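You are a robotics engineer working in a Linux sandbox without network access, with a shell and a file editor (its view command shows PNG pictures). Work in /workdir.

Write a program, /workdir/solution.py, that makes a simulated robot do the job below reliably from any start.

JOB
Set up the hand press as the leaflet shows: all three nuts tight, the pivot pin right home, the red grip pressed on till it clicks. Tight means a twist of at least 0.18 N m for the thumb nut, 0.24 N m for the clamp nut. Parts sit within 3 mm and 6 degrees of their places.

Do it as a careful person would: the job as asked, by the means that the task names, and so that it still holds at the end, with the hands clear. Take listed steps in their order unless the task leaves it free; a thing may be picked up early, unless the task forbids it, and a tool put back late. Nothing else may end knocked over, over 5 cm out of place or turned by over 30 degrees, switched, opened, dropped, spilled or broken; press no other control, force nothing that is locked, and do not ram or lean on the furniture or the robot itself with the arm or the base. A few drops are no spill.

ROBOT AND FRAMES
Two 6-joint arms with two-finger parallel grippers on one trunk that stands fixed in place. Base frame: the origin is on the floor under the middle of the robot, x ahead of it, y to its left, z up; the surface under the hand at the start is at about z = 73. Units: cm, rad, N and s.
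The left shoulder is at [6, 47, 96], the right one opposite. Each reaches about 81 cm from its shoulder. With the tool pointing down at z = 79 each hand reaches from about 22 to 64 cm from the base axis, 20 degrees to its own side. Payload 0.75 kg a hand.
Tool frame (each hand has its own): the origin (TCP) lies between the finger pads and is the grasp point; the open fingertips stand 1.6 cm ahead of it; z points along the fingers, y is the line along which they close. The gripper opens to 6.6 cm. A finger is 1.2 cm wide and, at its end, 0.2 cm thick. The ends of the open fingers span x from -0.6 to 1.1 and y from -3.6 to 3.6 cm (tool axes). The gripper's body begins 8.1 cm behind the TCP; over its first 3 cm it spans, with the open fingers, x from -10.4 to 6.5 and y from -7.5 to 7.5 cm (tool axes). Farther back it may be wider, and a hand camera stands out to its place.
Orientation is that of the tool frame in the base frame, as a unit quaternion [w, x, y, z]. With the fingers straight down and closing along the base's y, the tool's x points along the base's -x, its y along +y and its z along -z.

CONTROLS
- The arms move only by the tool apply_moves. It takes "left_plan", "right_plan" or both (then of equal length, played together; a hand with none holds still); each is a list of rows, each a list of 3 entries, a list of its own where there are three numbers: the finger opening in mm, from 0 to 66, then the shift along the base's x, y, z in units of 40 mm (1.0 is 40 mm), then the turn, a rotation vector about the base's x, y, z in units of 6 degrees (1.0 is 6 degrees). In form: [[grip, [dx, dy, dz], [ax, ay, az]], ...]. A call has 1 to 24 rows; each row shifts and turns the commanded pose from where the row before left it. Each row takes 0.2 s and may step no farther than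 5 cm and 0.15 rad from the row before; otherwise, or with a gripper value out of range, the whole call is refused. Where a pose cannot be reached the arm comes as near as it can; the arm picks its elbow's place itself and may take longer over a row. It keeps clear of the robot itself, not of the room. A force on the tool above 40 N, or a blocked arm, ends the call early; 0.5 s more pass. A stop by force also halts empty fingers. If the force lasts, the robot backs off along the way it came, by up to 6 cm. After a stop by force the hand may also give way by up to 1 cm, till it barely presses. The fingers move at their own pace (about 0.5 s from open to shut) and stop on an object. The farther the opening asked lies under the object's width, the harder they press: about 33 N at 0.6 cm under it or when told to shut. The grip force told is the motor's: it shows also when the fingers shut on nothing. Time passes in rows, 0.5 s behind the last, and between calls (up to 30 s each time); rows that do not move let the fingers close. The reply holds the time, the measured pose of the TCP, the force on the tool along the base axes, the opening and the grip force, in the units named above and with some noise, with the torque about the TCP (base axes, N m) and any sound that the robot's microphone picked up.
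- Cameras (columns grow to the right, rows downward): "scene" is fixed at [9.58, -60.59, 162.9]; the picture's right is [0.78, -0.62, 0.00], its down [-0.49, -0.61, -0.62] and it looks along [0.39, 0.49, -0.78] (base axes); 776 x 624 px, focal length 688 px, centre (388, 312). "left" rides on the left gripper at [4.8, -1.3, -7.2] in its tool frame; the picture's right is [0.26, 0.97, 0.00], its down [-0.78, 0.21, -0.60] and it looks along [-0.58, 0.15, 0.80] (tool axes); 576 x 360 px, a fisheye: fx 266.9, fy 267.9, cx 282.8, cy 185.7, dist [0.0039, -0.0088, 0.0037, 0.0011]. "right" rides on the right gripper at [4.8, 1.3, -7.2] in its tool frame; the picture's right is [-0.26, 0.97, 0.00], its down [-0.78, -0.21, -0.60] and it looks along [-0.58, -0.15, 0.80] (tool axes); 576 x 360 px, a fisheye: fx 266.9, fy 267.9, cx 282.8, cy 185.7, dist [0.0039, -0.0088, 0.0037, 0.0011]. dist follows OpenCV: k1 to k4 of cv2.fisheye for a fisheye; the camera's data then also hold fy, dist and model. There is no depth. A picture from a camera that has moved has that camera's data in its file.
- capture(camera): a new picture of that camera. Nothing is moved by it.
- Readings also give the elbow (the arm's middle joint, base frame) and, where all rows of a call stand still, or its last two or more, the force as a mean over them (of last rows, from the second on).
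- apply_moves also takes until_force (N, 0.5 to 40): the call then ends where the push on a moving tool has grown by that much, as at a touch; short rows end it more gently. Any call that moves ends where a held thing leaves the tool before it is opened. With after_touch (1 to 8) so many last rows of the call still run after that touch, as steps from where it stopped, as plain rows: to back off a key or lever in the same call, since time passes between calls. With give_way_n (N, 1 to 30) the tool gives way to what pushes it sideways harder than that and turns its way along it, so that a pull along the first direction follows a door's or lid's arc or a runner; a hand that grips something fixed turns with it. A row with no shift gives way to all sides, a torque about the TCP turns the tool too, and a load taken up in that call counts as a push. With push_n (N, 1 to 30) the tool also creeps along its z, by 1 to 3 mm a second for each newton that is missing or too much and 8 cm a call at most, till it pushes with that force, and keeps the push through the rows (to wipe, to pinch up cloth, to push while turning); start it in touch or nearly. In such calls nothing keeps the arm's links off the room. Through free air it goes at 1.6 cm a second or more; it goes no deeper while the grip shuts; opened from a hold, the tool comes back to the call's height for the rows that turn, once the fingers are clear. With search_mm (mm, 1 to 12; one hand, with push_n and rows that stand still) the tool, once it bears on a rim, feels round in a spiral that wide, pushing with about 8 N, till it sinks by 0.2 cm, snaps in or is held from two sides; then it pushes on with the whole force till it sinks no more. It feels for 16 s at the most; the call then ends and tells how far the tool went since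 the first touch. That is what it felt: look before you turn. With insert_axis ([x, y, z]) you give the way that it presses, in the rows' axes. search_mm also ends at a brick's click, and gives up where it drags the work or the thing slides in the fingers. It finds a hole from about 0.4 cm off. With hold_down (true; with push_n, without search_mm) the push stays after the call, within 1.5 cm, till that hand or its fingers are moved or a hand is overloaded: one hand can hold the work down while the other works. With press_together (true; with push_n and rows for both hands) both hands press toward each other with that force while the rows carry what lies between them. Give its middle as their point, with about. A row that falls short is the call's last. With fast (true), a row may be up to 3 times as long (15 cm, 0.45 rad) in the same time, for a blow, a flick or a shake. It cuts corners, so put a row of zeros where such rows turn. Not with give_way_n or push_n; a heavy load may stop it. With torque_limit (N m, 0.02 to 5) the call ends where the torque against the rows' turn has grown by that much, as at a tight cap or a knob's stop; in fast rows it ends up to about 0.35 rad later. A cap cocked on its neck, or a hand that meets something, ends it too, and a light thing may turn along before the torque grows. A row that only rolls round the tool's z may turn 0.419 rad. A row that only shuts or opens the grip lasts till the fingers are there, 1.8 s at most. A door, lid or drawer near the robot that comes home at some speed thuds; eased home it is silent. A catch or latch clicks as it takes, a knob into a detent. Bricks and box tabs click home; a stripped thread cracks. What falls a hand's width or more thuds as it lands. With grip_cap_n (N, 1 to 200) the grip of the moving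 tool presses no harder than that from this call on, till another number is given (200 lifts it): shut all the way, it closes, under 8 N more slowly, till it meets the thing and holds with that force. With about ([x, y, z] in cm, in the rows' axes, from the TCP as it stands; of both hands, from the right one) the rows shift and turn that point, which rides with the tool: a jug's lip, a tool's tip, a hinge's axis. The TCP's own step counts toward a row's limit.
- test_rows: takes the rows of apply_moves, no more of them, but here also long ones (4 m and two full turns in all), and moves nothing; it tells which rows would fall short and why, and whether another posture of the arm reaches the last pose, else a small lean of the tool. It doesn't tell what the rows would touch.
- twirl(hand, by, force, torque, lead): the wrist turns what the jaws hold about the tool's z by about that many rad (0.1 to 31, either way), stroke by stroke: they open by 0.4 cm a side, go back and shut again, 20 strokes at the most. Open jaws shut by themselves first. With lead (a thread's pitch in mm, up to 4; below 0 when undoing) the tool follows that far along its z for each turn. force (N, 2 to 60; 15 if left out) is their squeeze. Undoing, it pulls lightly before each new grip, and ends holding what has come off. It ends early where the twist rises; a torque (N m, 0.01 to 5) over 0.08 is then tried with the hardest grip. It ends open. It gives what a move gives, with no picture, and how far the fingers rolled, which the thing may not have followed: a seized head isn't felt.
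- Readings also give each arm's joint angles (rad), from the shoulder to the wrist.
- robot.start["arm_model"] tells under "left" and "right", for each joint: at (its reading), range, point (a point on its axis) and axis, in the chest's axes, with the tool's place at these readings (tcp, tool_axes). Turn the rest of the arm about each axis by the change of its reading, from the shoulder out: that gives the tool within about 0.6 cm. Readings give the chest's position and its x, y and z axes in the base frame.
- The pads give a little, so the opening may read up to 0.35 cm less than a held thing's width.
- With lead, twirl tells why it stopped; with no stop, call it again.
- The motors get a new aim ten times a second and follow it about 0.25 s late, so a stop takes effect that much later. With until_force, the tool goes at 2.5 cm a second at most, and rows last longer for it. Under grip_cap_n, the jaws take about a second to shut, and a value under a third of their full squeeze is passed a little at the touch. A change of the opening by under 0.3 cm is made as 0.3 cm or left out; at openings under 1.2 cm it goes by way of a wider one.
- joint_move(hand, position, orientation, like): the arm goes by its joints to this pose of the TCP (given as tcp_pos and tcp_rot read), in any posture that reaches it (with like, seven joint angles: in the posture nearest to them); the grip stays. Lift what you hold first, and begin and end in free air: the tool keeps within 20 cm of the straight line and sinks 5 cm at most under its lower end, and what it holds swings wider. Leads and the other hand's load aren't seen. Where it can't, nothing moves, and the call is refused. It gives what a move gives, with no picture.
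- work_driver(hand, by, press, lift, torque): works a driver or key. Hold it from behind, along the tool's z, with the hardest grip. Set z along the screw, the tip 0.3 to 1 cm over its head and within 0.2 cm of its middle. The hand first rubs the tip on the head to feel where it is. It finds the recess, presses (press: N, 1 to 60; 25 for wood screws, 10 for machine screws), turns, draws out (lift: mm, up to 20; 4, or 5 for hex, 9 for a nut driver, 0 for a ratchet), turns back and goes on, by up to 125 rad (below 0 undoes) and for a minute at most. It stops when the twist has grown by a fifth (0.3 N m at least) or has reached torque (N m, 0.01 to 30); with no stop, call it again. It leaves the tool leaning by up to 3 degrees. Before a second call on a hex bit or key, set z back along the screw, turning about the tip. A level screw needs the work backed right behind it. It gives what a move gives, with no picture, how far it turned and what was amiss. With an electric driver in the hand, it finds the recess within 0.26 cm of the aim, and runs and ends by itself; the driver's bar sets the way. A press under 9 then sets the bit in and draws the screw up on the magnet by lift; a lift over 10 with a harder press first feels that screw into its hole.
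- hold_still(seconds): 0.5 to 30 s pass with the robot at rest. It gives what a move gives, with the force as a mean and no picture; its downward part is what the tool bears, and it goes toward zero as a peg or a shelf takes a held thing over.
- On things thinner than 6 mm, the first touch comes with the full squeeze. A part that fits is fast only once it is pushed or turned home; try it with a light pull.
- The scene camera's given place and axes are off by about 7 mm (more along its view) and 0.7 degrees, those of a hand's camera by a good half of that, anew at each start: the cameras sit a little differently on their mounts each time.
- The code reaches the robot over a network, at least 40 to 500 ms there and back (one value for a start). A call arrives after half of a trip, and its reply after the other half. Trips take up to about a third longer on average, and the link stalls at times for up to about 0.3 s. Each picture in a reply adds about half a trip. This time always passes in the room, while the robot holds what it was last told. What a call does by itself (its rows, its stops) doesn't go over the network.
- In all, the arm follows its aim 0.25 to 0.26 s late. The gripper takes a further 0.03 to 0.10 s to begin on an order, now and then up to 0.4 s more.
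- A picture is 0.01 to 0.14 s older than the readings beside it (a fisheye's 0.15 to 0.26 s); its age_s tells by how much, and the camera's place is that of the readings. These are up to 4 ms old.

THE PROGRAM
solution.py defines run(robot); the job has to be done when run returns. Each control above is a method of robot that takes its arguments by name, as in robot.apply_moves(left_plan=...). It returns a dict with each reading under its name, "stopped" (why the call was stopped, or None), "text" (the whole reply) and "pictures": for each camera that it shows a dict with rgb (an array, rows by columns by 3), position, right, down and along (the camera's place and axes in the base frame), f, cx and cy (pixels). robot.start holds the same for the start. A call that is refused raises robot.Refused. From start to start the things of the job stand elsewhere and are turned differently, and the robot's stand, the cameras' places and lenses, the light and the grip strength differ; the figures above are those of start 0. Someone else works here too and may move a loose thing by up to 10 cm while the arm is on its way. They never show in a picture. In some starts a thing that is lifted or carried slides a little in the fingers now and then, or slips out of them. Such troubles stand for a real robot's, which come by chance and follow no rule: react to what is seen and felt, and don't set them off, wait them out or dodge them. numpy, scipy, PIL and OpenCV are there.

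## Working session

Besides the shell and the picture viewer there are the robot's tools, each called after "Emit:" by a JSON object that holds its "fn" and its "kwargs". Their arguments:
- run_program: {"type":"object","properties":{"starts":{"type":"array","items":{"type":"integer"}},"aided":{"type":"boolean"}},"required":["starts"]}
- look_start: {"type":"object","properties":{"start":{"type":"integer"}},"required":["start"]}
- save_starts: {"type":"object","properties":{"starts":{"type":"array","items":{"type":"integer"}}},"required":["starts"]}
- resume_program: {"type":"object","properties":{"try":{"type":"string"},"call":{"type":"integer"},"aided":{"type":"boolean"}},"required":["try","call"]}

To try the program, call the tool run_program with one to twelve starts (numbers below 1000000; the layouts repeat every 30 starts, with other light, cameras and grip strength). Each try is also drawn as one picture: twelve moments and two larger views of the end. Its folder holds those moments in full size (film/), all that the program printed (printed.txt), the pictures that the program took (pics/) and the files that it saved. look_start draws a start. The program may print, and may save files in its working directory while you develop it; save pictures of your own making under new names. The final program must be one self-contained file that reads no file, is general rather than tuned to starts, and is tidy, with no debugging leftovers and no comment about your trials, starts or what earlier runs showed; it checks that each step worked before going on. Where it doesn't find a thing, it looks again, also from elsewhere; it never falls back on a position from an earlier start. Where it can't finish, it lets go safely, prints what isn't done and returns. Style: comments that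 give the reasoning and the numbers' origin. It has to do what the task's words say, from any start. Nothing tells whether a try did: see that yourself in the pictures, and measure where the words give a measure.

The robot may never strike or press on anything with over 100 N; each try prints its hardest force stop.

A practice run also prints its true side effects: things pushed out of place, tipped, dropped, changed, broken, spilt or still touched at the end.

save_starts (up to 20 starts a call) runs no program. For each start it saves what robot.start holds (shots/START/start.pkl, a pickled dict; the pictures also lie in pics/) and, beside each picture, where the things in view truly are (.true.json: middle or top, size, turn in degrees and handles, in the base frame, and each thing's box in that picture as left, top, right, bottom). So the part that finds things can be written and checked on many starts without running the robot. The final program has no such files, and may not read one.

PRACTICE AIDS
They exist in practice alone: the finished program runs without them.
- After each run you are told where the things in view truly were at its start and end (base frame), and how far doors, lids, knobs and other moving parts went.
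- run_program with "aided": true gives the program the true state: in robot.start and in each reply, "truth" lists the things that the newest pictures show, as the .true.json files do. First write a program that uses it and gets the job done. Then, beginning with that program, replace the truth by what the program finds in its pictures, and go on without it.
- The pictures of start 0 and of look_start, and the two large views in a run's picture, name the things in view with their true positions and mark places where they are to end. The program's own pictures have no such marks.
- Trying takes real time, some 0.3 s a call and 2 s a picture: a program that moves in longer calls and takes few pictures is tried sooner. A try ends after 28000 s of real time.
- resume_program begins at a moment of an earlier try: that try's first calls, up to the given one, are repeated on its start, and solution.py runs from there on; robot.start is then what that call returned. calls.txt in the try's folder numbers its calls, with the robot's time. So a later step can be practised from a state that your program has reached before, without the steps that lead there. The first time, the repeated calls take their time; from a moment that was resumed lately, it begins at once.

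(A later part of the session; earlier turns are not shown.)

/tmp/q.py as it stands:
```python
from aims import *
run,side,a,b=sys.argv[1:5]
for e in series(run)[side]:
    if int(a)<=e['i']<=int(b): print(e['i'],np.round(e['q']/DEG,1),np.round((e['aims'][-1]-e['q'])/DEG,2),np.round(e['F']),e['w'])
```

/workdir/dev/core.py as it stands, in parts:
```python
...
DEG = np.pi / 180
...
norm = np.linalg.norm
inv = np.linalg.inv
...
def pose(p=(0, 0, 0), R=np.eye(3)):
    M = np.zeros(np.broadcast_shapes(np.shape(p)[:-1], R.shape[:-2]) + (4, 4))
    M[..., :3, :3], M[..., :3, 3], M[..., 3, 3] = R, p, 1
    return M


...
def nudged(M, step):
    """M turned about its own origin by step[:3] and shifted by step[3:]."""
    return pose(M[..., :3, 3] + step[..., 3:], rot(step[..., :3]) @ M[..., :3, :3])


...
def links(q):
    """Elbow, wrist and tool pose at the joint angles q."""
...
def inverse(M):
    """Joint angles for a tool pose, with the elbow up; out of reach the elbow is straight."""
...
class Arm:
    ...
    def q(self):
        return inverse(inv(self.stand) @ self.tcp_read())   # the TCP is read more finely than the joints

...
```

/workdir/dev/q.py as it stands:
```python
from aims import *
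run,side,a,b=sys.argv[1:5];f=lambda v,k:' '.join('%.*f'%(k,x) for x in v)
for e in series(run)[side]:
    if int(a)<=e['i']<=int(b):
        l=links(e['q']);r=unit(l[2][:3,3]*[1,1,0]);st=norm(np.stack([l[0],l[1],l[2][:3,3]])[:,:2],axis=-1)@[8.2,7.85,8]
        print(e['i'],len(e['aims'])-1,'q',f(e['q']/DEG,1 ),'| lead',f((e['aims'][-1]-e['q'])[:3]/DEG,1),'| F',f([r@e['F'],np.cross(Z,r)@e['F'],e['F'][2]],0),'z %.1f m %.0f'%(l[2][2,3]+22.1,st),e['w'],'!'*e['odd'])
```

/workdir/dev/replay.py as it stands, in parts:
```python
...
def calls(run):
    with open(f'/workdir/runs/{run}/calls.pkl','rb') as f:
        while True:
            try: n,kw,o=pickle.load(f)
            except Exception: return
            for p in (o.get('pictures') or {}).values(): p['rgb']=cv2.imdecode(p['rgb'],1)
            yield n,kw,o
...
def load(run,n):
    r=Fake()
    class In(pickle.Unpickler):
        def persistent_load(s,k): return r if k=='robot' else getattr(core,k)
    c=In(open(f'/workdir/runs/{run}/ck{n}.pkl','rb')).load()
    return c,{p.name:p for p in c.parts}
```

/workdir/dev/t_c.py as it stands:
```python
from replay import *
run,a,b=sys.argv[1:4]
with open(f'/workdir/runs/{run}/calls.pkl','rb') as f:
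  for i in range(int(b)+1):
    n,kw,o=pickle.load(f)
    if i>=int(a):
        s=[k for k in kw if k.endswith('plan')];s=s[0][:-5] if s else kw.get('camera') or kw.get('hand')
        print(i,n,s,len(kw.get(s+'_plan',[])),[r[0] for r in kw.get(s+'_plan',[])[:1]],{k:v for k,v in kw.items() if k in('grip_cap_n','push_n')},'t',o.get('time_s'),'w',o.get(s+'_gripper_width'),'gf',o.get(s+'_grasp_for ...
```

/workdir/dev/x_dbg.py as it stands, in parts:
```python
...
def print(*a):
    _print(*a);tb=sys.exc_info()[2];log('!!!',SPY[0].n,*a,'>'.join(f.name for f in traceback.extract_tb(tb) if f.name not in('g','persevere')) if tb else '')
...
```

View /workdir/tmp/a.jpg

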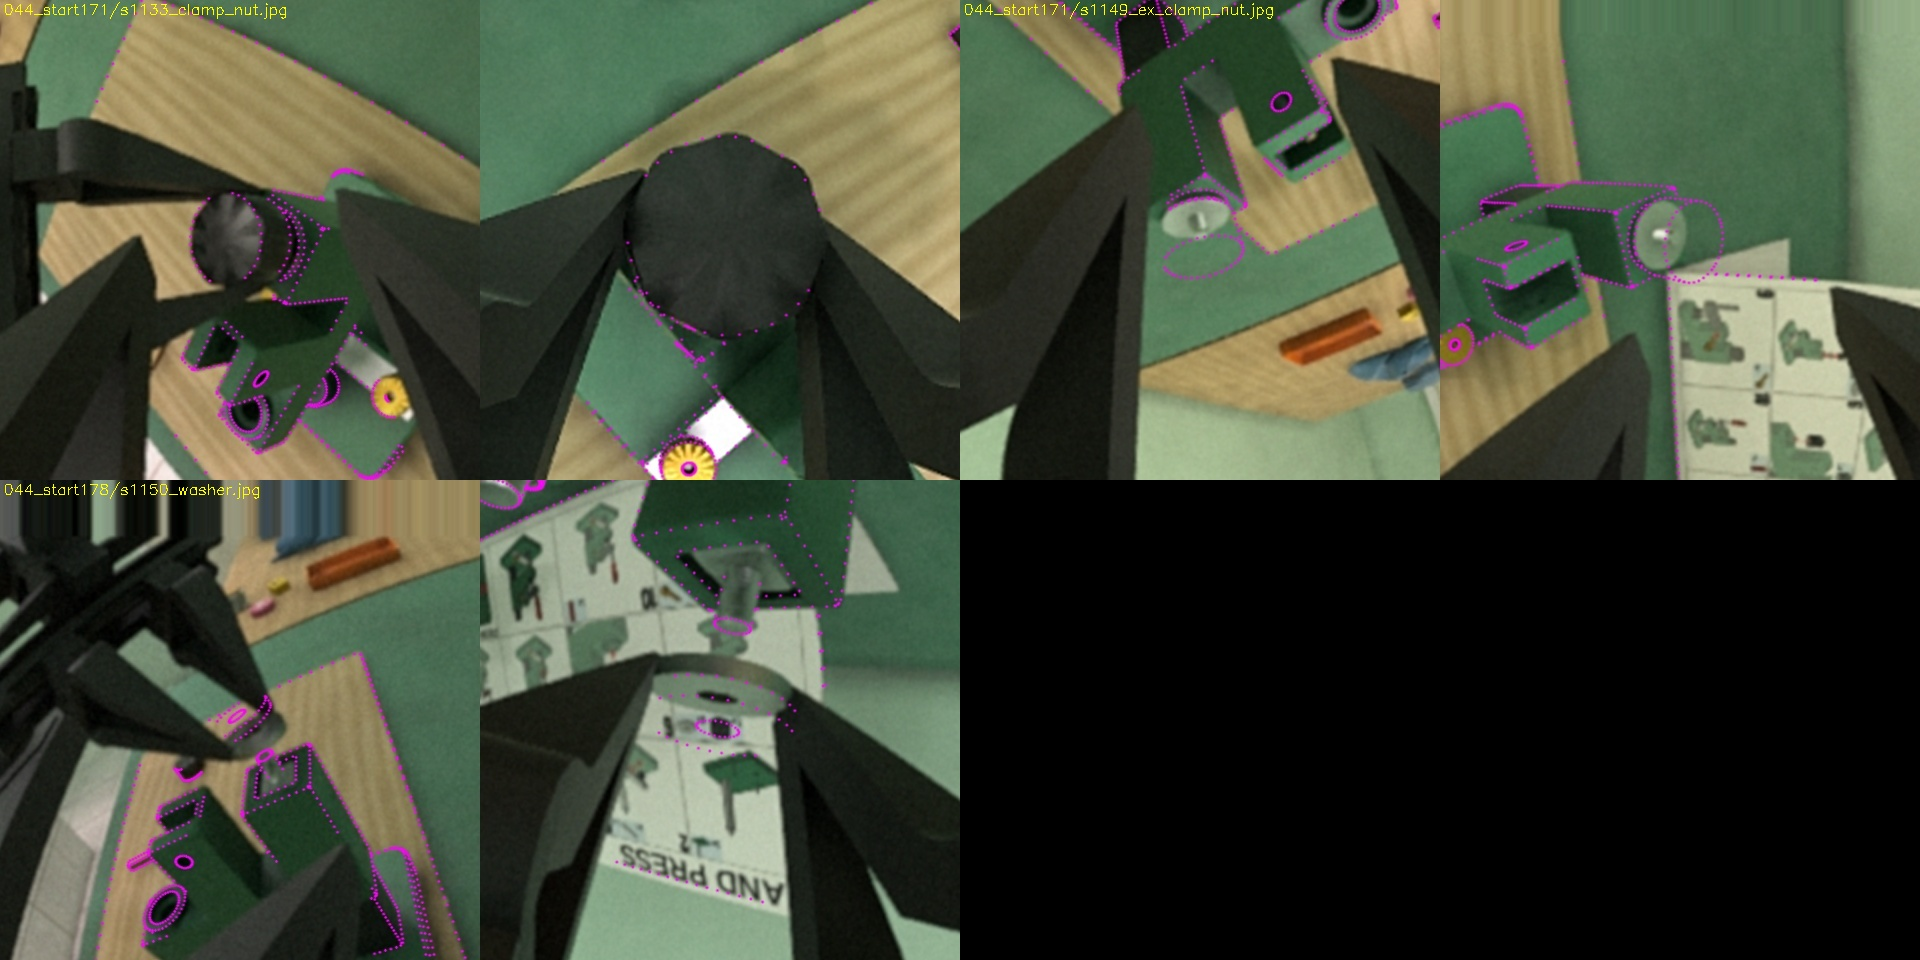

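```bash
cd /workdir && cat dev/aims.py; ./py q.py 044_start171 left 1107 1138; ./py t_c.py 044_start171 1113 1117
```

```text
from replay import *
def series(run):
    """per side: list of (call, t, aim q, q, last-row aim change, width, F, rows)"""
    S={'left':[],'right':[]};A={}
    with open(f'/workdir/runs/{run}/calls.pkl','rb') as f:
      for i in itertools.count():
        try: n,kw,o=pickle.load(f)
        except Exception: break
        for s in S:
            st=inv(pose([6,47 if s=='left' else -47,96]));Q=lambda p,r:st@pose(p,Rotation.from_quat(np.roll(r,-1)).as_matrix())
            if n=='joint_move' and kw['hand']==s: A[s]=Q(kw['position'],kw['orientation'])
            if n=='apply_moves' and s+'_plan' in kw and s in A:
                H=[A[s]]
                for r in kw[s+'_plan']: H.append(nudged(H[-1],np.r_[np.array(r[2])*6*DEG,np.array(r[1])*4]))
                A[s]=H[-1];M=Q(o[s+'_tcp_pos'],o[s+'_tcp_rot'])
                if o['stopped'] or 'push_n' in kw: A[s]=M
                S[s].append(dict(i=i,t=o['time_s'],aims=inverse(np.array(H)),q=inverse(M),w=o[s+'_gripper_width'],g=kw[s+'_plan'][0][0],F=o[s+'_wrist_force'],odd=bool(o['stopped'] or 'push_n' in kw)))
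    return S
def strain(q):
    e,w,t=links(q);return norm(np.stack([e,w,t[...,:3,3]],-2)[...,:2],axis=-1)@[8.2,7.85,4.3]/1050
if __name__=='__main__':
  import matplotlib
1107 14 q -43.7 40.9 58.3 -4.6 37.1 -172.7 | lead 0.1 -1.4 -0.7 | F -8 -0 -3 z 21.6 m 1160 3.33 
1108 7 q -43.6 42.0 59.4 -5.0 35.1 -172.1 | lead 0.1 -1.8 -0.2 | F 14 -1 2 z 20.0 m 1165 3.32 
1113 2 q -43.1 42.7 59.4 -8.1 35.7 -171.4 | lead 0.2 -0.3 -0.9 | F -13 -1 1 z 19.1 m 1167 3.31 
1114 1 q -43.1 43.0 59.1 -7.7 35.6 -171.4 | lead 0.3 -0.3 -0.8 | F -16 -1 0 z 19.0 m 1169 3.3 
1115 1 q -43.0 43.4 58.6 -7.8 35.7 -170.5 | lead 0.2 -0.7 -0.2 | F 14 -0 4 z 18.9 m 1173 3.27 !
1116 1 q -43.2 42.8 60.0 -7.0 34.0 -172.0 | lead -0.2 -3.1 0.4 | F 30 1 -5 z 18.9 m 1169 3.27 
1117 1 q -43.3 41.4 60.2 -7.0 33.5 -172.1 | lead -0.1 1.0 0.3 | F 6 1 4 z 20.5 m 1164 3.26 
1118 2 q -43.3 42.0 60.2 -7.6 33.8 -171.2 | lead 0.1 1.1 0.1 | F -4 0 1 z 19.7 m 1165 3.26 
1119 1 q -43.2 42.4 60.3 -7.5 33.6 -171.1 | lead 0.1 1.1 -0.4 | F -13 -1 -1 z 19.2 m 1167 3.26 
1120 1 q -43.1 42.4 60.5 -7.7 33.6 -171.0 | lead 0.0 1.2 -0.5 | F -8 -2 1 z 19.2 m 1166 3.26 
1121 1 q -43.0 42.5 60.4 -8.0 33.7 -170.6 | lead -0.0 1.3 -0.3 | F -5 -1 2 z 19.2 m 1167 3.26 
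1122 1 q -43.0 42.6 60.3 -8.0 33.7 -170.6 | lead -0.0 1.3 -0.1 | F 1 -0 3 z 19.1 m 1167 3.26 
1123 1 q -43.0 42.6 60.7 -7.8 33.1 -170.8 | lead -0.0 1.4 -0.3 | F 6 -0 5 z 18.9 m 1167 3.26 
1124 1 q -43.0 42.6 60.8 -8.1 32.9 -170.3 | lead -0.1 1.5 -0.3 | F 5 2 8 z 18.9 m 1167 3.26 
1125 1 q -43.1 42.6 60.8 -7.5 32.9 -171.4 | lead -0.1 1.6 -0.8 | F -6 0 6 z 18.9 m 1167 3.26 
1126 1 q -43.0 42.7 60.5 -7.9 33.4 -170.6 | lead -0.2 1.7 -1.0 | F -17 -1 0 z 18.9 m 1167 3.26 
1127 1 q -43.0 42.8 60.3 -7.7 33.6 -170.8 | lead -0.2 1.8 -0.8 | F -20 -1 2 z 18.9 m 1168 3.26 
1128 1 q -43.0 42.8 60.2 -7.7 33.7 -170.8 | lead -0.2 1.8 -0.7 | F -19 0 2 z 18.9 m 1168 3.26 
1129 1 q -43.0 42.8 60.2 -7.8 33.7 -170.6 | lead -0.3 1.9 -0.6 | F -18 -0 4 z 18.9 m 1169 3.26 
1130 1 q -43.0 42.9 60.2 -7.8 33.7 -170.6 | lead -0.3 1.9 -0.4 | F -16 -0 6 z 18.9 m 1169 3.26 
1131 1 q -43.0 42.9 60.1 -7.7 33.7 -170.8 | lead -0.4 2.0 -0.2 | F -2 1 10 z 18.9 m 1169 3.26 
1138 2 q -43.1 42.4 57.8 -7.0 36.8 -171.8 | lead 0.0 -1.8 -0.3 | F 5 -1 -5 z 20.4 m 1170 3.26 
1113 apply_moves left 2 [0] {} t 1986.9 w 3.31 gf 29.3 None None
1114 apply_moves left 1 [0] {} t 1987.8 w 3.3 gf 28.8 None None
1115 apply_moves left 1 [0] {} t 1988.9 w 3.27 gf 28.2 stopped in row 1 (left hand): the force on the tool passed its limit at 40 N (the readings are from after the stop); the commanded pose is now the measured one None
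1116 apply_moves left 1 [0] {} t 1989.7 w 3.27 gf 28.2 None None
1117 apply_moves left 1 [0] {} t 1990.5 w 3.26 gf 28.0 None None
```

```bash
cd /workdir && cat > dev/t_stop.py <<'E'
from replay import *
import glob
def leads(q,r):
    reach = norm(links(q)[1][:2])
    down = np.array([-0.14, 0.15 - 0.0586 * reach, -0.8]);up = np.array([0.14, np.interp(reach, [40, 54, 58], [0, -0.4, -0.8]), 0.06])
    return down+r*(up-down)
for d in sorted(glob.glob('/workdir/runs/044_*')):
    A={};ev={};Qp={}
    with open(d+'/calls.pkl','rb') as f:
      for i in itertools.count():
        try: n,kw,o=pickle.load(f)
        except Exception: break
        if n not in('apply_moves','joint_move'): continue
        for s in('left','right'):
            st=inv(pose([6,47 if s=='left' else -47,96]));Q=lambda p,r:st@pose(p,Rotation.from_quat(np.roll(r,-1)).as_matrix())
            M=Q(o[s+'_tcp_pos'],o[s+'_tcp_rot']);q=inverse(M);mine=s+'_plan' in kw
            def flush():
                e=ev.pop(s,None)
                if e and len(e[1])>=2: print(d[-3:],*e[0],'off',np.round(np.median(e[1][:6]),1),len(e[1]))
            if n=='joint_move' and kw['hand']==s: A[s]=Q(kw['position'],kw['orientation']);flush()
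            elif s in A:
                pre=inverse(A[s])
                for r in kw.get(s+'_plan',[]): last=inverse(A[s]);A[s]=nudged(A[s],np.r_[np.array(r[2])*6*DEG,np.array(r[1])*4])
                a=inverse(A[s])
                if o['stopped'] or 'push_n' in kw:
                    flush();kind='push' if 'push_n' in kw else 'force' if 'force' in o['stopped'] else o['stopped'][-25:]
                    if kind!='push' or i%4==0: ev[s]=[(i,kind,'own' if mine else 'other','lead before %.1f mid %.1f'%((a-q)[1]/DEG,leads(q,.5)[1])),[]]
                    A[s]=M
                elif mine and s in ev and abs(q-Qp[s])[1]>.3*DEG and abs(a-last)[1]>.05*DEG and abs(o[s+'_gripper_width']-3.5)>.2:
                    ev[s][1].append(leads(q,float(q[1]>Qp[s][1]))[1]-(a-q)[1]/DEG)
            Qp[s]=q
E
./py t_stop.py | sort -k3,4 | head -60
```

```text
151 1329 e is now the measured one own lead before 6.8 mid -1.7 off -1.1 10
157 1263 e is now the measured one own lead before 3.3 mid -1.7 off -0.8 3
171 1115 force own lead before -0.7 mid -1.7 off -1.3 6
153 296 push own lead before -4.3 mid -1.7 off -1.7 2
178 124 push own lead before 0.3 mid -1.7 off 0.2 4
```

```bash
cd /workdir && sed -i "s/runs\/044_\*/runs\/04[34]_*/; s/if kind!='push' or i%4==0: ev/ev/; s/ and abs(o\[s+'_gripper_width'\]-3.5)>.2//; s/len(e\[1\])>=2/len(e[1])>=1/" dev/t_stop.py && ./py t_stop.py | sed 's/e is now the measured one/blocked/' | sort -k3,4 | awk '{printf "%s %s %s %s>%s(%s) | ",$3,$4,$7,$9,$11,$12}'
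```

```text
blocked other -1.2 -1.4>-1.0(1) | blocked other -0.6 -0.9>-0.6(1) | blocked other 0.0 -1.1>-0.5(1) | blocked own -6.8 -1.6>-0.7(3) | blocked own -7.4 -1.6>-1.3(4) | blocked own -5.5 -1.6>-1.2(5) | blocked own -7.2 -1.7>-1.3(4) | blocked own -6.9 -1.6>-1.6(5) | blocked own -3.0 -1.6>-1.0(3) | blocked own -5.6 -1.6>-1.2(4) | blocked own -6.3 -1.6>-1.2(3) | blocked own -6.3 -1.6>-0.8(4) | blocked own -6.7 -1.6>-1.2(6) | blocked own 14.5 -1.5>-0.1(3) | blocked own -8.8 -1.6>-1.1(5) | blocked own 14.6 -1.5>-0.0(4) | blocked own -7.6 -1.6>-1.1(3) | blocked own -5.9 -1.6>-1.2(5) | blocked own 2.7 -1.8>0.5(2) | blocked own -5.5 -1.5>-1.0(6) | blocked own -0.2 -1.9>0.3(4) | blocked own -4.2 -1.5>-0.7(1) | blocked own -12.9 -1.7>-0.6(72) | blocked own -2.3 -1.5>-1.1(1) | blocked own -6.8 -2.0>-2.3(1) | blocked own -2.5 -1.5>-0.8(1) | blocked own -9.5 -2.0>0.9(1) | blocked own 0.1 -1.4>-0.7(2) | blocked own 10.9 -1.5>-0.9(1) | blocked own 9.4 -1.6>-0.9(20) | blocked own -7.8 -1.6>-1.3(3) | blocked own -8.9 -1.7>-1.6(5) | blocked own 12.8 -1.5>-0.5(4) | blocked own -8.0 -1.6>-1.5(5) | blocked own -4.5 -1.6>-1.1(4) | blocked own -6.7 -1.6>-0.7(1) | blocked own -4.4 -1.6>-0.8(4) | blocked own 0.4 -1.5>-1.0(4) | blocked own 16.0 -1.6>-1.0(1) | blocked own 6.8 -1.7>-1.1(11) | blocked own 10.3 -1.4>-0.7(1) | blocked own 3.3 -1.7>0.2(4) | blocked own -0.5 -1.4>-0.7(3) | blocked own 1.0 -1.4>-1.1(1) | blocked own -9.1 -1.6>-0.9(1) | blocked own -10.4 -1.7>-1.0(5) | blocked own -9.1 -1.6>-1.0(3) | blocked own -10.3 -1.7>-1.8(3) | blocked own -9.4 -1.7>-1.4(3) | blocked own -8.4 -1.6>-1.4(2) | blocked own -6.4 -1.6>-1.1(2) | blocked own -4.5 -1.5>-0.9(2) | blocked own -8.8 -1.6>-1.3(4) | blocked own -8.6 -1.6>-1.2(3) | blocked own -7.6 -1.6>-1.3(2) | blocked own -8.3 -1.6>-0.8(1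) | blocked own 11.3 -1.6>-0.5(1) | blocked own -10.0 -1.7>-1.2(3) | blocked own -9.6 -1.7>-1.4(4) | blocked own 11.8 -1.5>0.1(2) | blocked own -6.3 -1.6>-0.8(3) | force own -8.6 -2.0>0.1(1) | force own -10.8 -2.0>-0.1(1) | force own 0.5 -1.7>-0.6(1) | force own -0.7 -1.7>-1.3(6) | force own -7.3 -1.6>-0.8(1) | push own 2.4 -1.6>-0.6(1) | push own 0.4 -1.5>-2.0(1) | push own -1.5 -2.0>-1.5(2) | push own 0.8 -1.6>-0.8(2) | push own -0.2 -1.7>-0.8(1) | push own 0.1 -1.6>-0.8(1) | push own 0.6 -1.7>-0.9(2) | push own -0.2 -1.6>-1.2(1) | push own 0.3 -1.6>-1.6(1) | push own 0.0 -1.6>-1.3(1) | push own -8.1 -1.8>0.3(1) | push own 0.5 -1.7>-0.7(2) | push own -0.1 -1.7>-0.8(1) | push own -0.2 -1.7>-0.5(1) | push own 0.2 -1.5>-1.5(1) | push own 0.2 -1.7>-0.6(1) | push own 0.0 -1.5>1.2(2) | push own -0.6 -1.8>-1.7(15) | push own 0.0 -1.5>-1.2(1) | push own 0.4 -1.6>-1.5(1) | push own -4.3 -1.7>-1.7(2) | push own 2.6 -1.8>-0.1(2) | push own -0.2 -1.6>-2.0(1) | push own -5.2 -2.0>0.6(1) | push own 0.5 -1.5>-1.7(1) | push own -2.7 -1.8>0.1(1) | push own -1.1 -1.4>-0.9(1) | push own 0.1 -1.6>0.5(3) | push own 0.2 -1.6>-1.3(1) | push own 0.3 -1.6>-0.2(2) | push own 0.4 -1.6>-1.0(2) | push own 0.3 -1.7>0.2(4) | 
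```

```bash
cd /workdir && grep -h -B1 'stopped in row' runs/044_*/log.txt | grep -v '^--' | sed 's/; the commanded.*//' | cut -c1-150 | head -60; grep -c 'stopped in row' runs/043_*/log.txt | tr '\n' ' '
```

```text
1089 examine 0.82 0.94 part 0.66 [7.7 0.5 1.2] T[0.0 -0.1 -0.1] t0 base [-0.3 -2.7 -3.2]
   TEXT 1329 stopped in row 5 (left hand): the held thing left the tool
74 plan   right final 2.2 tilts [48.0 48.0] cpu 0
   TEXT 91 stopped in row 7 (right hand): the held thing left the tool
293 feed 2 [0.4 0.3 0.0 0.9 0.8 120.1] J3 57 F [-8.1 -6.4 8.3]
   TEXT 294 the right tool went since the first touch: [-0.01, 0.0, -1.46] | stopped in row 3 (right hand): it sank and bears again, or is held from t
   TEXT 254 the left tool went since the first touch: [-0.09, 0.08, -8.81]
   TEXT 255 the left tool went since the first touch: [0.04, 0.03, -0.04] | stopped in row 3 (left hand): it sank and bears again, or is held from two
284 feed 14 [-0.3 -0.2 -0.4 0.4 -1.4 20.1] J3 57 F [-10.1 11.2 7.9]
   TEXT 285 the left tool went since the first touch: [0.02, -0.02, -1.98] | stopped in row 3 (left hand): it sank and bears again, or is held from tw
607 examine 0.88 0.86 part 0.82 [6.0 0.1 0.9] T[0.0 0.0 -0.0] t0 base [-0.1 0.0 -1.0]
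   TEXT 778 stopped in row 7 (right hand): the held thing left the tool
   TEXT 789 stopped in row 11 (right hand): the held thing left the tool
1083 examine 0.92 0.88 part 0.70 [7.6 0.5 1.5] T[0.1 0.0 -0.1] t0 base [1.1 -1.4 2.0]
   TEXT 1263 stopped in row 4 (right hand): the held thing left the tool
950 plan   left final 3.0 tilts [42.0 42.0] cpu 1
   TEXT 967 stopped in row 4 (left hand): the held thing left the tool
188 plan  (-12,1.4) left park[-18.0 -5.2 1.6] 3.2 tilts [42.0 42.0] cpu 26
   TEXT 213 stops so far: 1, the hardest at 40 N | stopped in row 4 (left hand): the force on the tool passed its limit at 40 N (the readings are from
   TEXT 215 stops so far: 1, the hardest at 40 N
   TEXT 216 stops so far: 2, the hardest at 40 N | stopped in row 4 (left hand): the force on the tool passed its limit at 40 N (the readings are from
   TEXT 218 stops so far: 2, the hardest at 40 N
   TEXT 219 stops so far: 3, the hardest at 40 N | stopped in row 4 (left hand): the force on the tool passed its limit at 40 N (the readings are from
1562 feed 8 [0.0 -0.7 -0.4 3.2 -5.0 32.8] J3 87 F [-1.3 1.5 9.1]
   TEXT 1563 the left tool went since the first touch: [-0.29, 0.28, -1.72] | stops so far: 3, the hardest at 40 N | stopped in row 3 (left hand): it 
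   TEXT 1564 the left tool went since the first touch: [0.0, 0.07, -1.26] | stops so far: 3, the hardest at 40 N | stopped in row 3 (left hand): it sa
555 examine 0.90 0.87 part 0.79 [6.2 0.2 0.5] T[0.1 0.1 -0.1] t0 base [-0.0 -0.4 0.6]
   TEXT 732 stopped in row 4 (right hand): the held thing left the tool
317 examine 0.86 0.87 part 0.86 [5.8 0.2 1.2] T[-0.0 0.0 -0.0] t0 base [-0.0 0.1 -0.1]
   TEXT 428 stopped in row 6 (left hand): the held thing left the tool
   TEXT 437 stopped in row 4 (left hand): the held thing left the tool
   TEXT 448 stopped in row 5 (left hand): the held thing left the tool
   TEXT 457 stopped in row 5 (left hand): the held thing left the tool
   TEXT 465 stopped in row 6 (left hand): the held thing left the tool
   TEXT 474 stopped in row 7 (left hand): the held thing left the tool
   TEXT 486 stopped in row 5 (left hand): the held thing left the tool
   TEXT 496 stopped in row 5 (left hand): the held thing left the tool
   TEXT 506 stopped in row 5 (left hand): the held thing left the tool
   TEXT 515 stopped in row 5 (left hand): the held thing left the tool
1112 measured 0.90 0.91 part 0.60 [1.3 0.4 1.1 0.4 -0.7 -1.3]
   TEXT 1115 stops so far: 1, the hardest at 40 N | stopped in row 1 (left hand): the force on the tool passed its limit at 40 N (the readings are fro
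652 examine 0.77 0.78 part 0.73 [6.0 0.2 0.2] T[0.0 0.0 -0.0] t0 base [0.1 -0.3 0.4]
   TEXT 835 stopped in row 5 (right hand): the held thing left the tool
   TEXT 846 stopped in row 4 (right hand): the held thing left the tool
   TEXT 858 stopped in row 7 (right hand): the held thing left the tool
   TEXT 868 stopped in row 6 (right hand): the held thing left the tool
1163 feed 6 [-0.1 -0.5 0.8 1.4 -1.3 44.0] J3 72 F [-9.0 9.1 5.4]
   TEXT 1164 the left tool went since the first touch: [-0.01, -0.01, -1.14] | stopped in row 3 (left hand): it sank and bears again, or is held from 
   TEXT 1165 the left tool went since the first touch: [0.15, 0.17, -0.09]
   TEXT 1167 stops so far: 1, the hardest at 40 N | stopped in row 7 (left hand): the force on the tool passed its limit at 40 N (the readings are fro
   TEXT 1195 stops so far: 1, the hardest at 40 N
   TEXT 1196 stops so far: 2, the hardest at 40 N | stopped in row 7 (left hand): the force on the tool passed its limit at 40 N (the readings are fro
!!! 1198 Setback: no free way for the arm. fit>fetch>carry_out>set_down>hover>travel
   TEXT 1199 stops so far: 3, the hardest at 40 N | stopped in row 11 (left hand): the force on the tool passed its limit at 40 N (the readings are fr
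   TEXT 1201 stops so far: 3, the hardest at 40 N
   TEXT 1202 stops so far: 4, the hardest at 40 N | stopped in row 6 (left hand): the force on the tool passed its limit at 40 N (the readings are fro
   TEXT 1622 stops so far: 4, the hardest at 40 N
   TEXT 1623 stops so far: 4, the hardest at 40 N | stopped in row 8 (right hand): the held thing left the tool
1022 plan   left park[7.8 25.8 0.0] 3.6 tilts [53.6 54.0] cpu 5
   TEXT 1042 stops so far: 1, the hardest at 40 N | stopped in row 7 (left hand): the force on the tool passed its limit at 40 N (the readings are fro
runs/043_start120/log.txt:1 runs/043_start121/log.txt:25 runs/043_start122/log.txt:2 runs/043_start123/log.txt:7 runs/043_start126/log.txt:10 runs/043_start128/log.txt:5 runs/043_start129/log.txt:2 runs/043_start132/log.txt:0 runs/043_start133/log.txt:8 runs/043_start135/log.txt:2 runs/043_start142/log.txt:1 runs/043_start145/log.txt:4 
```

```bash
cd /workdir && ./st 044 'fit spring' 155 168 | cut -c1-130; ./st 044 'pivot pin' 155 157 174 | cut -c1-130;  grep -h -B3 '!!!.*\(no free\|get round\)' runs/044_start{151,163,168,174}/log.txt | cut -c1-130 | head -40
```

```text
## 155  fit spring t 2821
1528 plan   right final 2.12 tilts [54.0 36.6]
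1555 meas .59 [.0 .0 .0 -1.6 .7 .5]
1563 feed 8 [-.2 -.3 -.7 1.0 .3 2.7] J3 55 F [1.0 4.8 8.8]
1565 meas .65 [0 .0 .0 -.2 -.3 .2]
1569 feed 4 [-.1 -.6 -.5 1.0 .7 2.2] J3 56 F [-4.5 -1.6 13.6]
   TEXT 1570 went [.04, -.01, -.03]
1572 meas .68 [.0 .0 0 -1.0 1.0 .1]
1585 meas .77 [.0 0 .0 -.4 -.4 1.2]
1595 feed 10 [.1 -.2 -.2 1.0 -.2 .5] J3 55 F [-5.2 -9.0 7.5]
1597 meas .73 [.1 0 .0 -.1 -.3 -.1]
1601 feed 2 [.1 -.7 -.2 1.7 .3 3.2] J3 55 F [-3.2 2.5 15.9]
!!! 1601 the spring sticks on its way home. fit>seat
1615 feed 10 [.5 -1.1 .0 -.5 .8 4.5] J3 75 F [-2.6 -1.6 9.6]
1622 plan   right final 2.12 tilts [30.0 30.5]
1646 meas .76 [-.1 .1 .1 -.6 .6 .0]
1652 feed 6 [-.1 .1 .3 .4 .3 -.2] J3 54 F [-2.0 -2.1 4.8]
1654 meas .73 [.1 .0 .1 -.2 -.3 .3]
1665 exam .92 [-.5 1.0 .0] T[.1 0 .1] t180 base [-1.1 1.5 -.3]
## 168  fit spring t 2673
1425 plan   right final 2.12 tilts [36.0 36.9]
1444 meas .87 [-.1 .2 .1 .2 .1 .3]
1453 feed 9 [.5 -.3 0 .4 1.3 .9] J3 76 F [-.2 1.5 7.7]
1455 meas .90 [0 .1 0 -.5 .0 .4]
1458 feed 2 [.8 -.5 -.1 .8 2.4 3.6] J3 76 F [-1.9 -3.0 14.2]
!!! 1458 the spring sticks on its way home. fit>seat
1472 feed 11 [.7 -.2 .1 1.8 4.9 2.7] J3 70 F [-5.2 -10.3 10.3]
1479 plan   left final 2.12 tilts [18.0 18.4]
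1500 meas .83 [.0 .1 0 .2 .1 .1]
1508 feed 8 [.5 .4 .1 .3 -.3 .1] J3 56 F [1.3 -2.4 6.1]
1510 meas .91 [.0 .1 .1 .4 0 -.1]
1522 exam .94 [-.4 .6 .0] T[0 -.1 .1] t0 base [-.5 3.3 .2]
## 155  fit pivot pin t 3291
1804 plan   right final 1.58 tilts [30.0 30.1]
1832 meas .67 [.7 -2.7 -2.1 -1.2 1.0 -1.7]
1839 feed 7 [-.2 .1 .4 .2 .3 .6] J3 52 F [-17.9 -15.7 -1.6]
1841 meas .76 [.1 1.6 .4 .9 -.2 .7]
1850 feed 8 [-.6 -.2 .7 1.2 -.8 -.3] J3 32 F [-24.8 -25.9 -1.2]
1858 exam .78 [4.1 1.2 .8] T[0 -.1 .1] t92 base [-1.1 1.8 -.2]
!!! 1858 the pivot pin isn't right home. fit
1863 exam .81 [3.9 1.2 .7] T[.0 -.1 .1] t92 base [-1.3 1.4 -.2]
1881 feed 3 [-.8 -.1 .0 1.6 -1.6 -.2] J3 56 F [-22.4 -22.8 2.6]
1888 exam .85 [.7 1.0 .6] T[.1 .0 0] t90 base [-1.2 1.5 -.5]
## 157  fit pivot pin t 2466
1462 plan   right final 1.58 tilts [24.0 23.5]
1482 meas .70 [2.2 2.0 -1.6 .1 -2.3 .3]
1488 feed 6 [-.5 -.2 -.1 -.4 -.6 -.1] J3 78 F [-11.5 -9.8 -1.3]
1490 meas .73 [.1 -2.6 .3 .7 .6 .4]
1500 feed 9 [-1.6 .2 .4 1.0 -1.0 -2.7] J3 68 F [-19.9 -24.2 1.6]
1506 exam .83 [1.2 1.1 .4] T[0 .0 0] t90 base [.7 -1.0 1.6]
!!! 1506 the pivot pin isn't right home. fit
1511 exam .76 [.5 .4 .3] T[.0 0 -.1] t90 base [.6 -.8 1.4]
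## 174  fit pivot pin t 3586
1827 plan   right final 1.58 tilts [24.0 23.8]
1850 meas .65 [-.2 -.1 -1.6 .5 -1.4 .6]
1857 feed 7 [0 .3 -.7 .5 -.1 .2] J3 73 F [-12.9 -9.4 -2.2]
1859 meas .58 [.1 -9.9 -.1 -3.5 -.1 4.1]
1867 meas .57 [-2.5 9.0 -.8 3.5 .4 -4.7]
1873 feed 6 [-.2 -.1 .3 -.4 .1 .1] J3 72 F [-13.6 -10.0 -.7]
1875 meas .60 [.9 -8.7 -1.0 -3.6 -.8 4.5]
1884 meas .57 [-.7 10.7 1.0 4.2 .5 -4.9]
1891 feed 7 [-.1 -.1 .2 .5 .0 .0] J3 70 F [-12.5 -8.5 -1.0]
1893 meas .56 [-1.6 -11.1 -1.4 -4.4 -.3 5.3]
!!! 1895 the pivot pin won't go in. fit>enter
1912 feed 10 [.1 -.5 .2 -.1 .3 1.2] J3 74 F [-14.2 -6.8 8.1]
1919 plan   right final 1.58 tilts [18.0 23.8]
1941 meas .74 [2.0 -1.0 1.1 -.8 .2 .3]
1948 feed 7 [-.4 .0 .2 -.4 -.4 .1] J3 76 F [-11.0 -8.4 .3]
1950 meas .66 [-.5 1.3 -.3 .3 .1 -.5]
1958 feed 7 [-1.0 .4 .3 .2 -2.3 -1.0] J3 64 F [-20.3 -19.2 .8]
1964 exam .84 [.3 .6 .7] T[0 0 -.1] t90 base [-12.4 17.0 -67.1]
CHECKPOINT 879
===== fit head t 1598 cpu 111
879 plan   left park[3.8 27.8 0.0] 3.6 tilts [45.3 48.0] cpu 4
!!! 901 Setback: no free way for the arm. fit>fetch>carry_out>set_down>hover>travel
--
   TEXT 219 stops so far: 3, the hardest at 40 N | stopped in row 4 (left hand): the force on the tool passed its limit at 40 N (t
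   TEXT 220 stops so far: 3, the hardest at 40 N
   TEXT 221 stops so far: 3, the hardest at 40 N
!!! 221 Setback: no free way for the arm. fit>fetch>carry_out>set_down>hover>travel
--
555 examine 0.90 0.87 part 0.79 [6.2 0.2 0.5] T[0.1 0.1 -0.1] t0 base [-0.0 -0.4 0.6]
   TEXT 732 stopped in row 4 (right hand): the held thing left the tool; the commanded pose is now the measured one
739 feed 4 [1.2 -0.5 -0.9 5.0 2.2 10.4] J3 50 F [15.6 6.5 10.7]
!!! 739 Setback: the fingers don't get round the right thumb nut. screw_on>run_down>strokes
--
   TEXT 858 stopped in row 7 (right hand): the held thing left the tool; the commanded pose is now the measured one
   TEXT 868 stopped in row 6 (right hand): the held thing left the tool; the commanded pose is now the measured one
875 feed 4 [1.3 -0.3 -1.0 5.9 2.7 11.7] J3 55 F [-1.8 -1.9 11.2]
!!! 875 Setback: the fingers don't get round the right thumb nut. screw_on>run_down>strokes
--
   TEXT 1196 stops so far: 2, the hardest at 40 N | stopped in row 7 (left hand): the force on the tool passed its limit at 40 N (
   TEXT 1197 stops so far: 2, the hardest at 40 N
   TEXT 1198 stops so far: 2, the hardest at 40 N
!!! 1198 Setback: no free way for the arm. fit>fetch>carry_out>set_down>hover>travel
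--
   TEXT 1202 stops so far: 4, the hardest at 40 N | stopped in row 6 (left hand): the force on the tool passed its limit at 40 N (
   TEXT 1203 stops so far: 4, the hardest at 40 N
   TEXT 1204 stops so far: 4, the hardest at 40 N
!!! 1204 Setback: no free way for the arm. recover>put_aside>set_down>hover>travel
```

```bash
cd /workdir && for p in fence die spacer 'thumb nut' head washer 'clamp nut' spring ram lever pin grip; do echo -n "$p: "; for r in 043 044; do ./st $r "$p"; done | grep ' exam ' | awk '{print $3}' | sort -n | head -9 | tr '\n' ' '; echo -n ' | meas '; for r in 043 044; do ./st $r "$p"; done | grep ' meas ' | awk '{print $3}' | sort -n | head -5 | tr '\n' ' '; echo; done; cat src/i_seek.py | sed -n '/def find_again/,$p'; cat dev/mode.py; cat dev/dry.py | head -80
```

```text
fence: .71 .73 .75 .76 .80 .80 .80 .81 .82  | meas .72 .73 .74 .75 .76 
die: .70 .74 .75 .75 .75 .76 .77 .77 .77  | meas .59 .63 .63 .65 .65 
spacer: .77 .78 .79 .80 .80 .81 .81 .81 .81  | meas .66 .67 .67 .70 .70 
thumb nut: .70 .71 .73 .73 .75 .75 .76 .76 .76  | meas .62 .67 .69 .71 .72 
head: .70 .71 .71 .72 .73 .74 .74 .75 .76  | meas .45 .59 .60 .62 .66 
washer: .78 .78 .80 .81 .81 .81 .82 .83 .84  | meas .42 .74 .79 .80 .81 
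clamp nut: .19 .23 .33 .38 .38 .43 .58 .62 .62  | meas .48 .49 .53 .54 .55 
spring: .81 .81 .84 .85 .86 .89 .89 .90 .90  | meas .59 .65 .66 .68 .69 
ram: .63 .65 .67 .68 .73 .75 .75 .78 .81  | meas .57 .61 .62 .63 .63 
lever: .74 .74 .75 .76 .76 .78 .78 .78 .79  | meas .58 .59 .64 .69 .70 
pin: .73 .73 .75 .76 .76 .77 .78 .78 .80  | meas .56 .57 .57 .58 .58 
grip: .83 .86 .86 .86 .87 .87 .87 .88 .88  | meas .67 .70 .74 .75 .75 
    def find_again(self):
        """Search for what is missing, first round where it was. Other parts may have been moved as well."""
        for radius in (13, 99):
            if self.missing:
                views = self.survey(self.AREA[norm((self.AREA - self.missing[0].last_seen)[:, :2], axis=1) < radius])
                if views and self.leaflet.pose is not None:
                    M, evidence = self.fit_part(self.leaflet, self.leaflet.pose, views, planar_doubt(1, 0.5))
                    self.leaflet.pose = M if evidence.support > 0.45 else self.leaflet.pose
                for part in self.parts:
                    if part.pose is not None and not part.fitted:
                        evidence = self.fit_part(part, part.pose, views, planar_doubt(1, 0.1), (3, 2))[1]
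                        if evidence.found < 0.42 * (evidence.expected - 15):
                            part.lose()
                if views:
                    self.recognise(views)

    def check(self, part):
        """Look closely at a loose part that may have shifted."""
        starts = [turned(part.pose, about(Z, yaw * DEG), part.centre) for yaw in (0, 20, -20)]
        M, evidence = self.locate(part, starts, self.close_ups(part.shape, part.pose))
        if evidence.support < 0.5:
            part.lose()
            raise Setback(f"the {part.name} isn't where it was left")
        part.pose = M
WALL=115;Job.TRIES=6
def choose(c,S): return S
from synth import *
import re,traceback
REAL={int(d.split('start')[1])%30:d.split('/')[-1] for d in sorted(glob.glob('/workdir/runs/041_*'))}
def world(s):
    if s in REAL:
        n=max(int(re.findall(r'ck(\d+)',f)[0]) for f in glob.glob(f'/workdir/runs/{REAL[s]}/ck*.pkl'));o,_=load(REAL[s],n)
        c,P=cell(s,Job)
        for a,b in zip(c.things,o.things): a.pose=b.pose
        for a,b in zip(c.arms,o.arms): a.guess,a.errors=b.guess,b.errors
        c.ground=c.lay_out_room()
    else:
        c,P=cell(s,Job)
        if c.leaflet.pose is None: c.leaflet.pose=pose([17,-27,TABLE])
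        if P['spring'].pose is None: P['spring'].pose=pose({10:[1.5,-12.2,0],25:[11.7,-1.2,0]}[s])
        for t in pm.truth(s):
            if t['tilt']>80 and KEY.get(t['name'])=='spacer': P['spacer'].pose=pickle.load(open('/workdir/tmp/f58.pkl','rb'))['spacer'] if s==28 else pose(t['centre']-c.o,about(Z,t['yaw']*DEG)@about(Y,np.pi/2))@pose([0,0,-2.75])
    for p in c.parts:
        if p.pose is None: print(s,'no',p.name);p.pose=pose([-19,-35,0])
    return c,P
ST=dict(t=0)
def send(a,aims,**k):
    a.aim=np.array(aims[-1]);setq(a,a.aim);ST['t']+=.2*len(aims)+.7
    a.readings[a.side+'_gripper_width']=a.opening or a.expect;a.readings['stopped']=None;a.readings['text']='';a.readings[a.side+'_wrist_force']=[0,0,0];a.readings['heard']='snap'
Arm.send=send;Arm.leads=lambda a,q,r:0*q
def jump(a,q): a.aim=a.planned=q;a.drift=0;setq(a,q)
Arm.jump=jump
def look(c,a):
    for h in c.arms:
        if h.load: h.load.pose=h.tool()@h.in_hand
    return types.SimpleNamespace(pose=a.camera(a.q,a.errors))
Eyes.look=look;Hands.confirm=lambda *a:0;Hands.measure_load=lambda c,a:look(c,a)
_co=Hands.close_on
def close_on(c,p,k): k.arm.expect=k.width;_co(c,p,k)
Hands.close_on=close_on
Finder.check=lambda c,p:c.close_ups(p.shape,p.pose)
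def examine(c,p):
    p.fitted=True;c.close_ups(p.shape,p.pose,(25,60));p.n=getattr(p,'n',0)+1
    if not p.pitch or p.n>1: p.pose=p.goal
    return .12*(p.n==1)*(p.pitch>0)
Fitter.examine=examine
def pinch(c,nut,a,f): a.expect=nut.widths[0];a.grip(0)
Wrench.pinch=pinch
def tighten(c,nut):
    a,st=c.best_stroke(nut,8,steady=True);list(itertools.islice(c.strokes(nut,a,st),2));c.rise(a)
Wrench.tighten=tighten
_bs=Wrench.best_stroke
def bs(c,nut,*a,**k):
    r=_bs(c,nut,*a,**k);ST['o'].append('%s%d'%(r[0].side[0],len(r[1])-1));return r
Wrench.best_stroke=bs
_pl=Hands.plan
def plan(c,p,*a,**k):
    r=_pl(c,p,*a,**k);ST['c']+=(' '+p.name+':')*bool(k);ST['c']+=r.arm.side[0].upper() if r.final else r.arm.side[0];ST['c']+='(%.0f,%.1f)'%(r.skew/DEG,r.gape)*(r.gape!=NARROW);return r
Hands.plan=plan
_db=Hands.drag_base
def db(c,M): ST['c']+=' drag%s'%M[:2,3].round();_db(c,M)
Hands.drag_base=db
if __name__=='__main__':
  for a in sys.argv[1:]:
    s,*only=a.split(':');s=int(s);c,P=world(s);ST.update(t=0,o=[]);T0=time.process_time()
    for name,step,*pp in list(c.steps())[1:]:
        t0=time.process_time();ST['c']='';p=pp[0] if pp else c.posts
        try:
            if not only or any(o in p.name for o in only): step(*pp)
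        except Setback as e: ST['o'].append('\n   !! %s: %s %s'%(p.name,e,'>'.join(f.name for f in traceback.extract_tb(e.__traceback__)[2:])))
        if len(ST['c'])>1 or time.process_time()-t0>8: ST['o'].append('%s %s %.0fs'%(p.name,ST['c'],time.process_time()-t0))
        if not p.fitted:
            for a in c.arms: a.load=None;a.opening=OPEN;a.readings[a.side+'_gripper_width']=OPEN;a.jump(a.parked)
        p.pose,p.fitted=p.goal,True
    print(s,'t%.0f cpu%.0f'%(ST['t'],time.process_time()-T0),'|'.join(ST['o']),flush=True)
```

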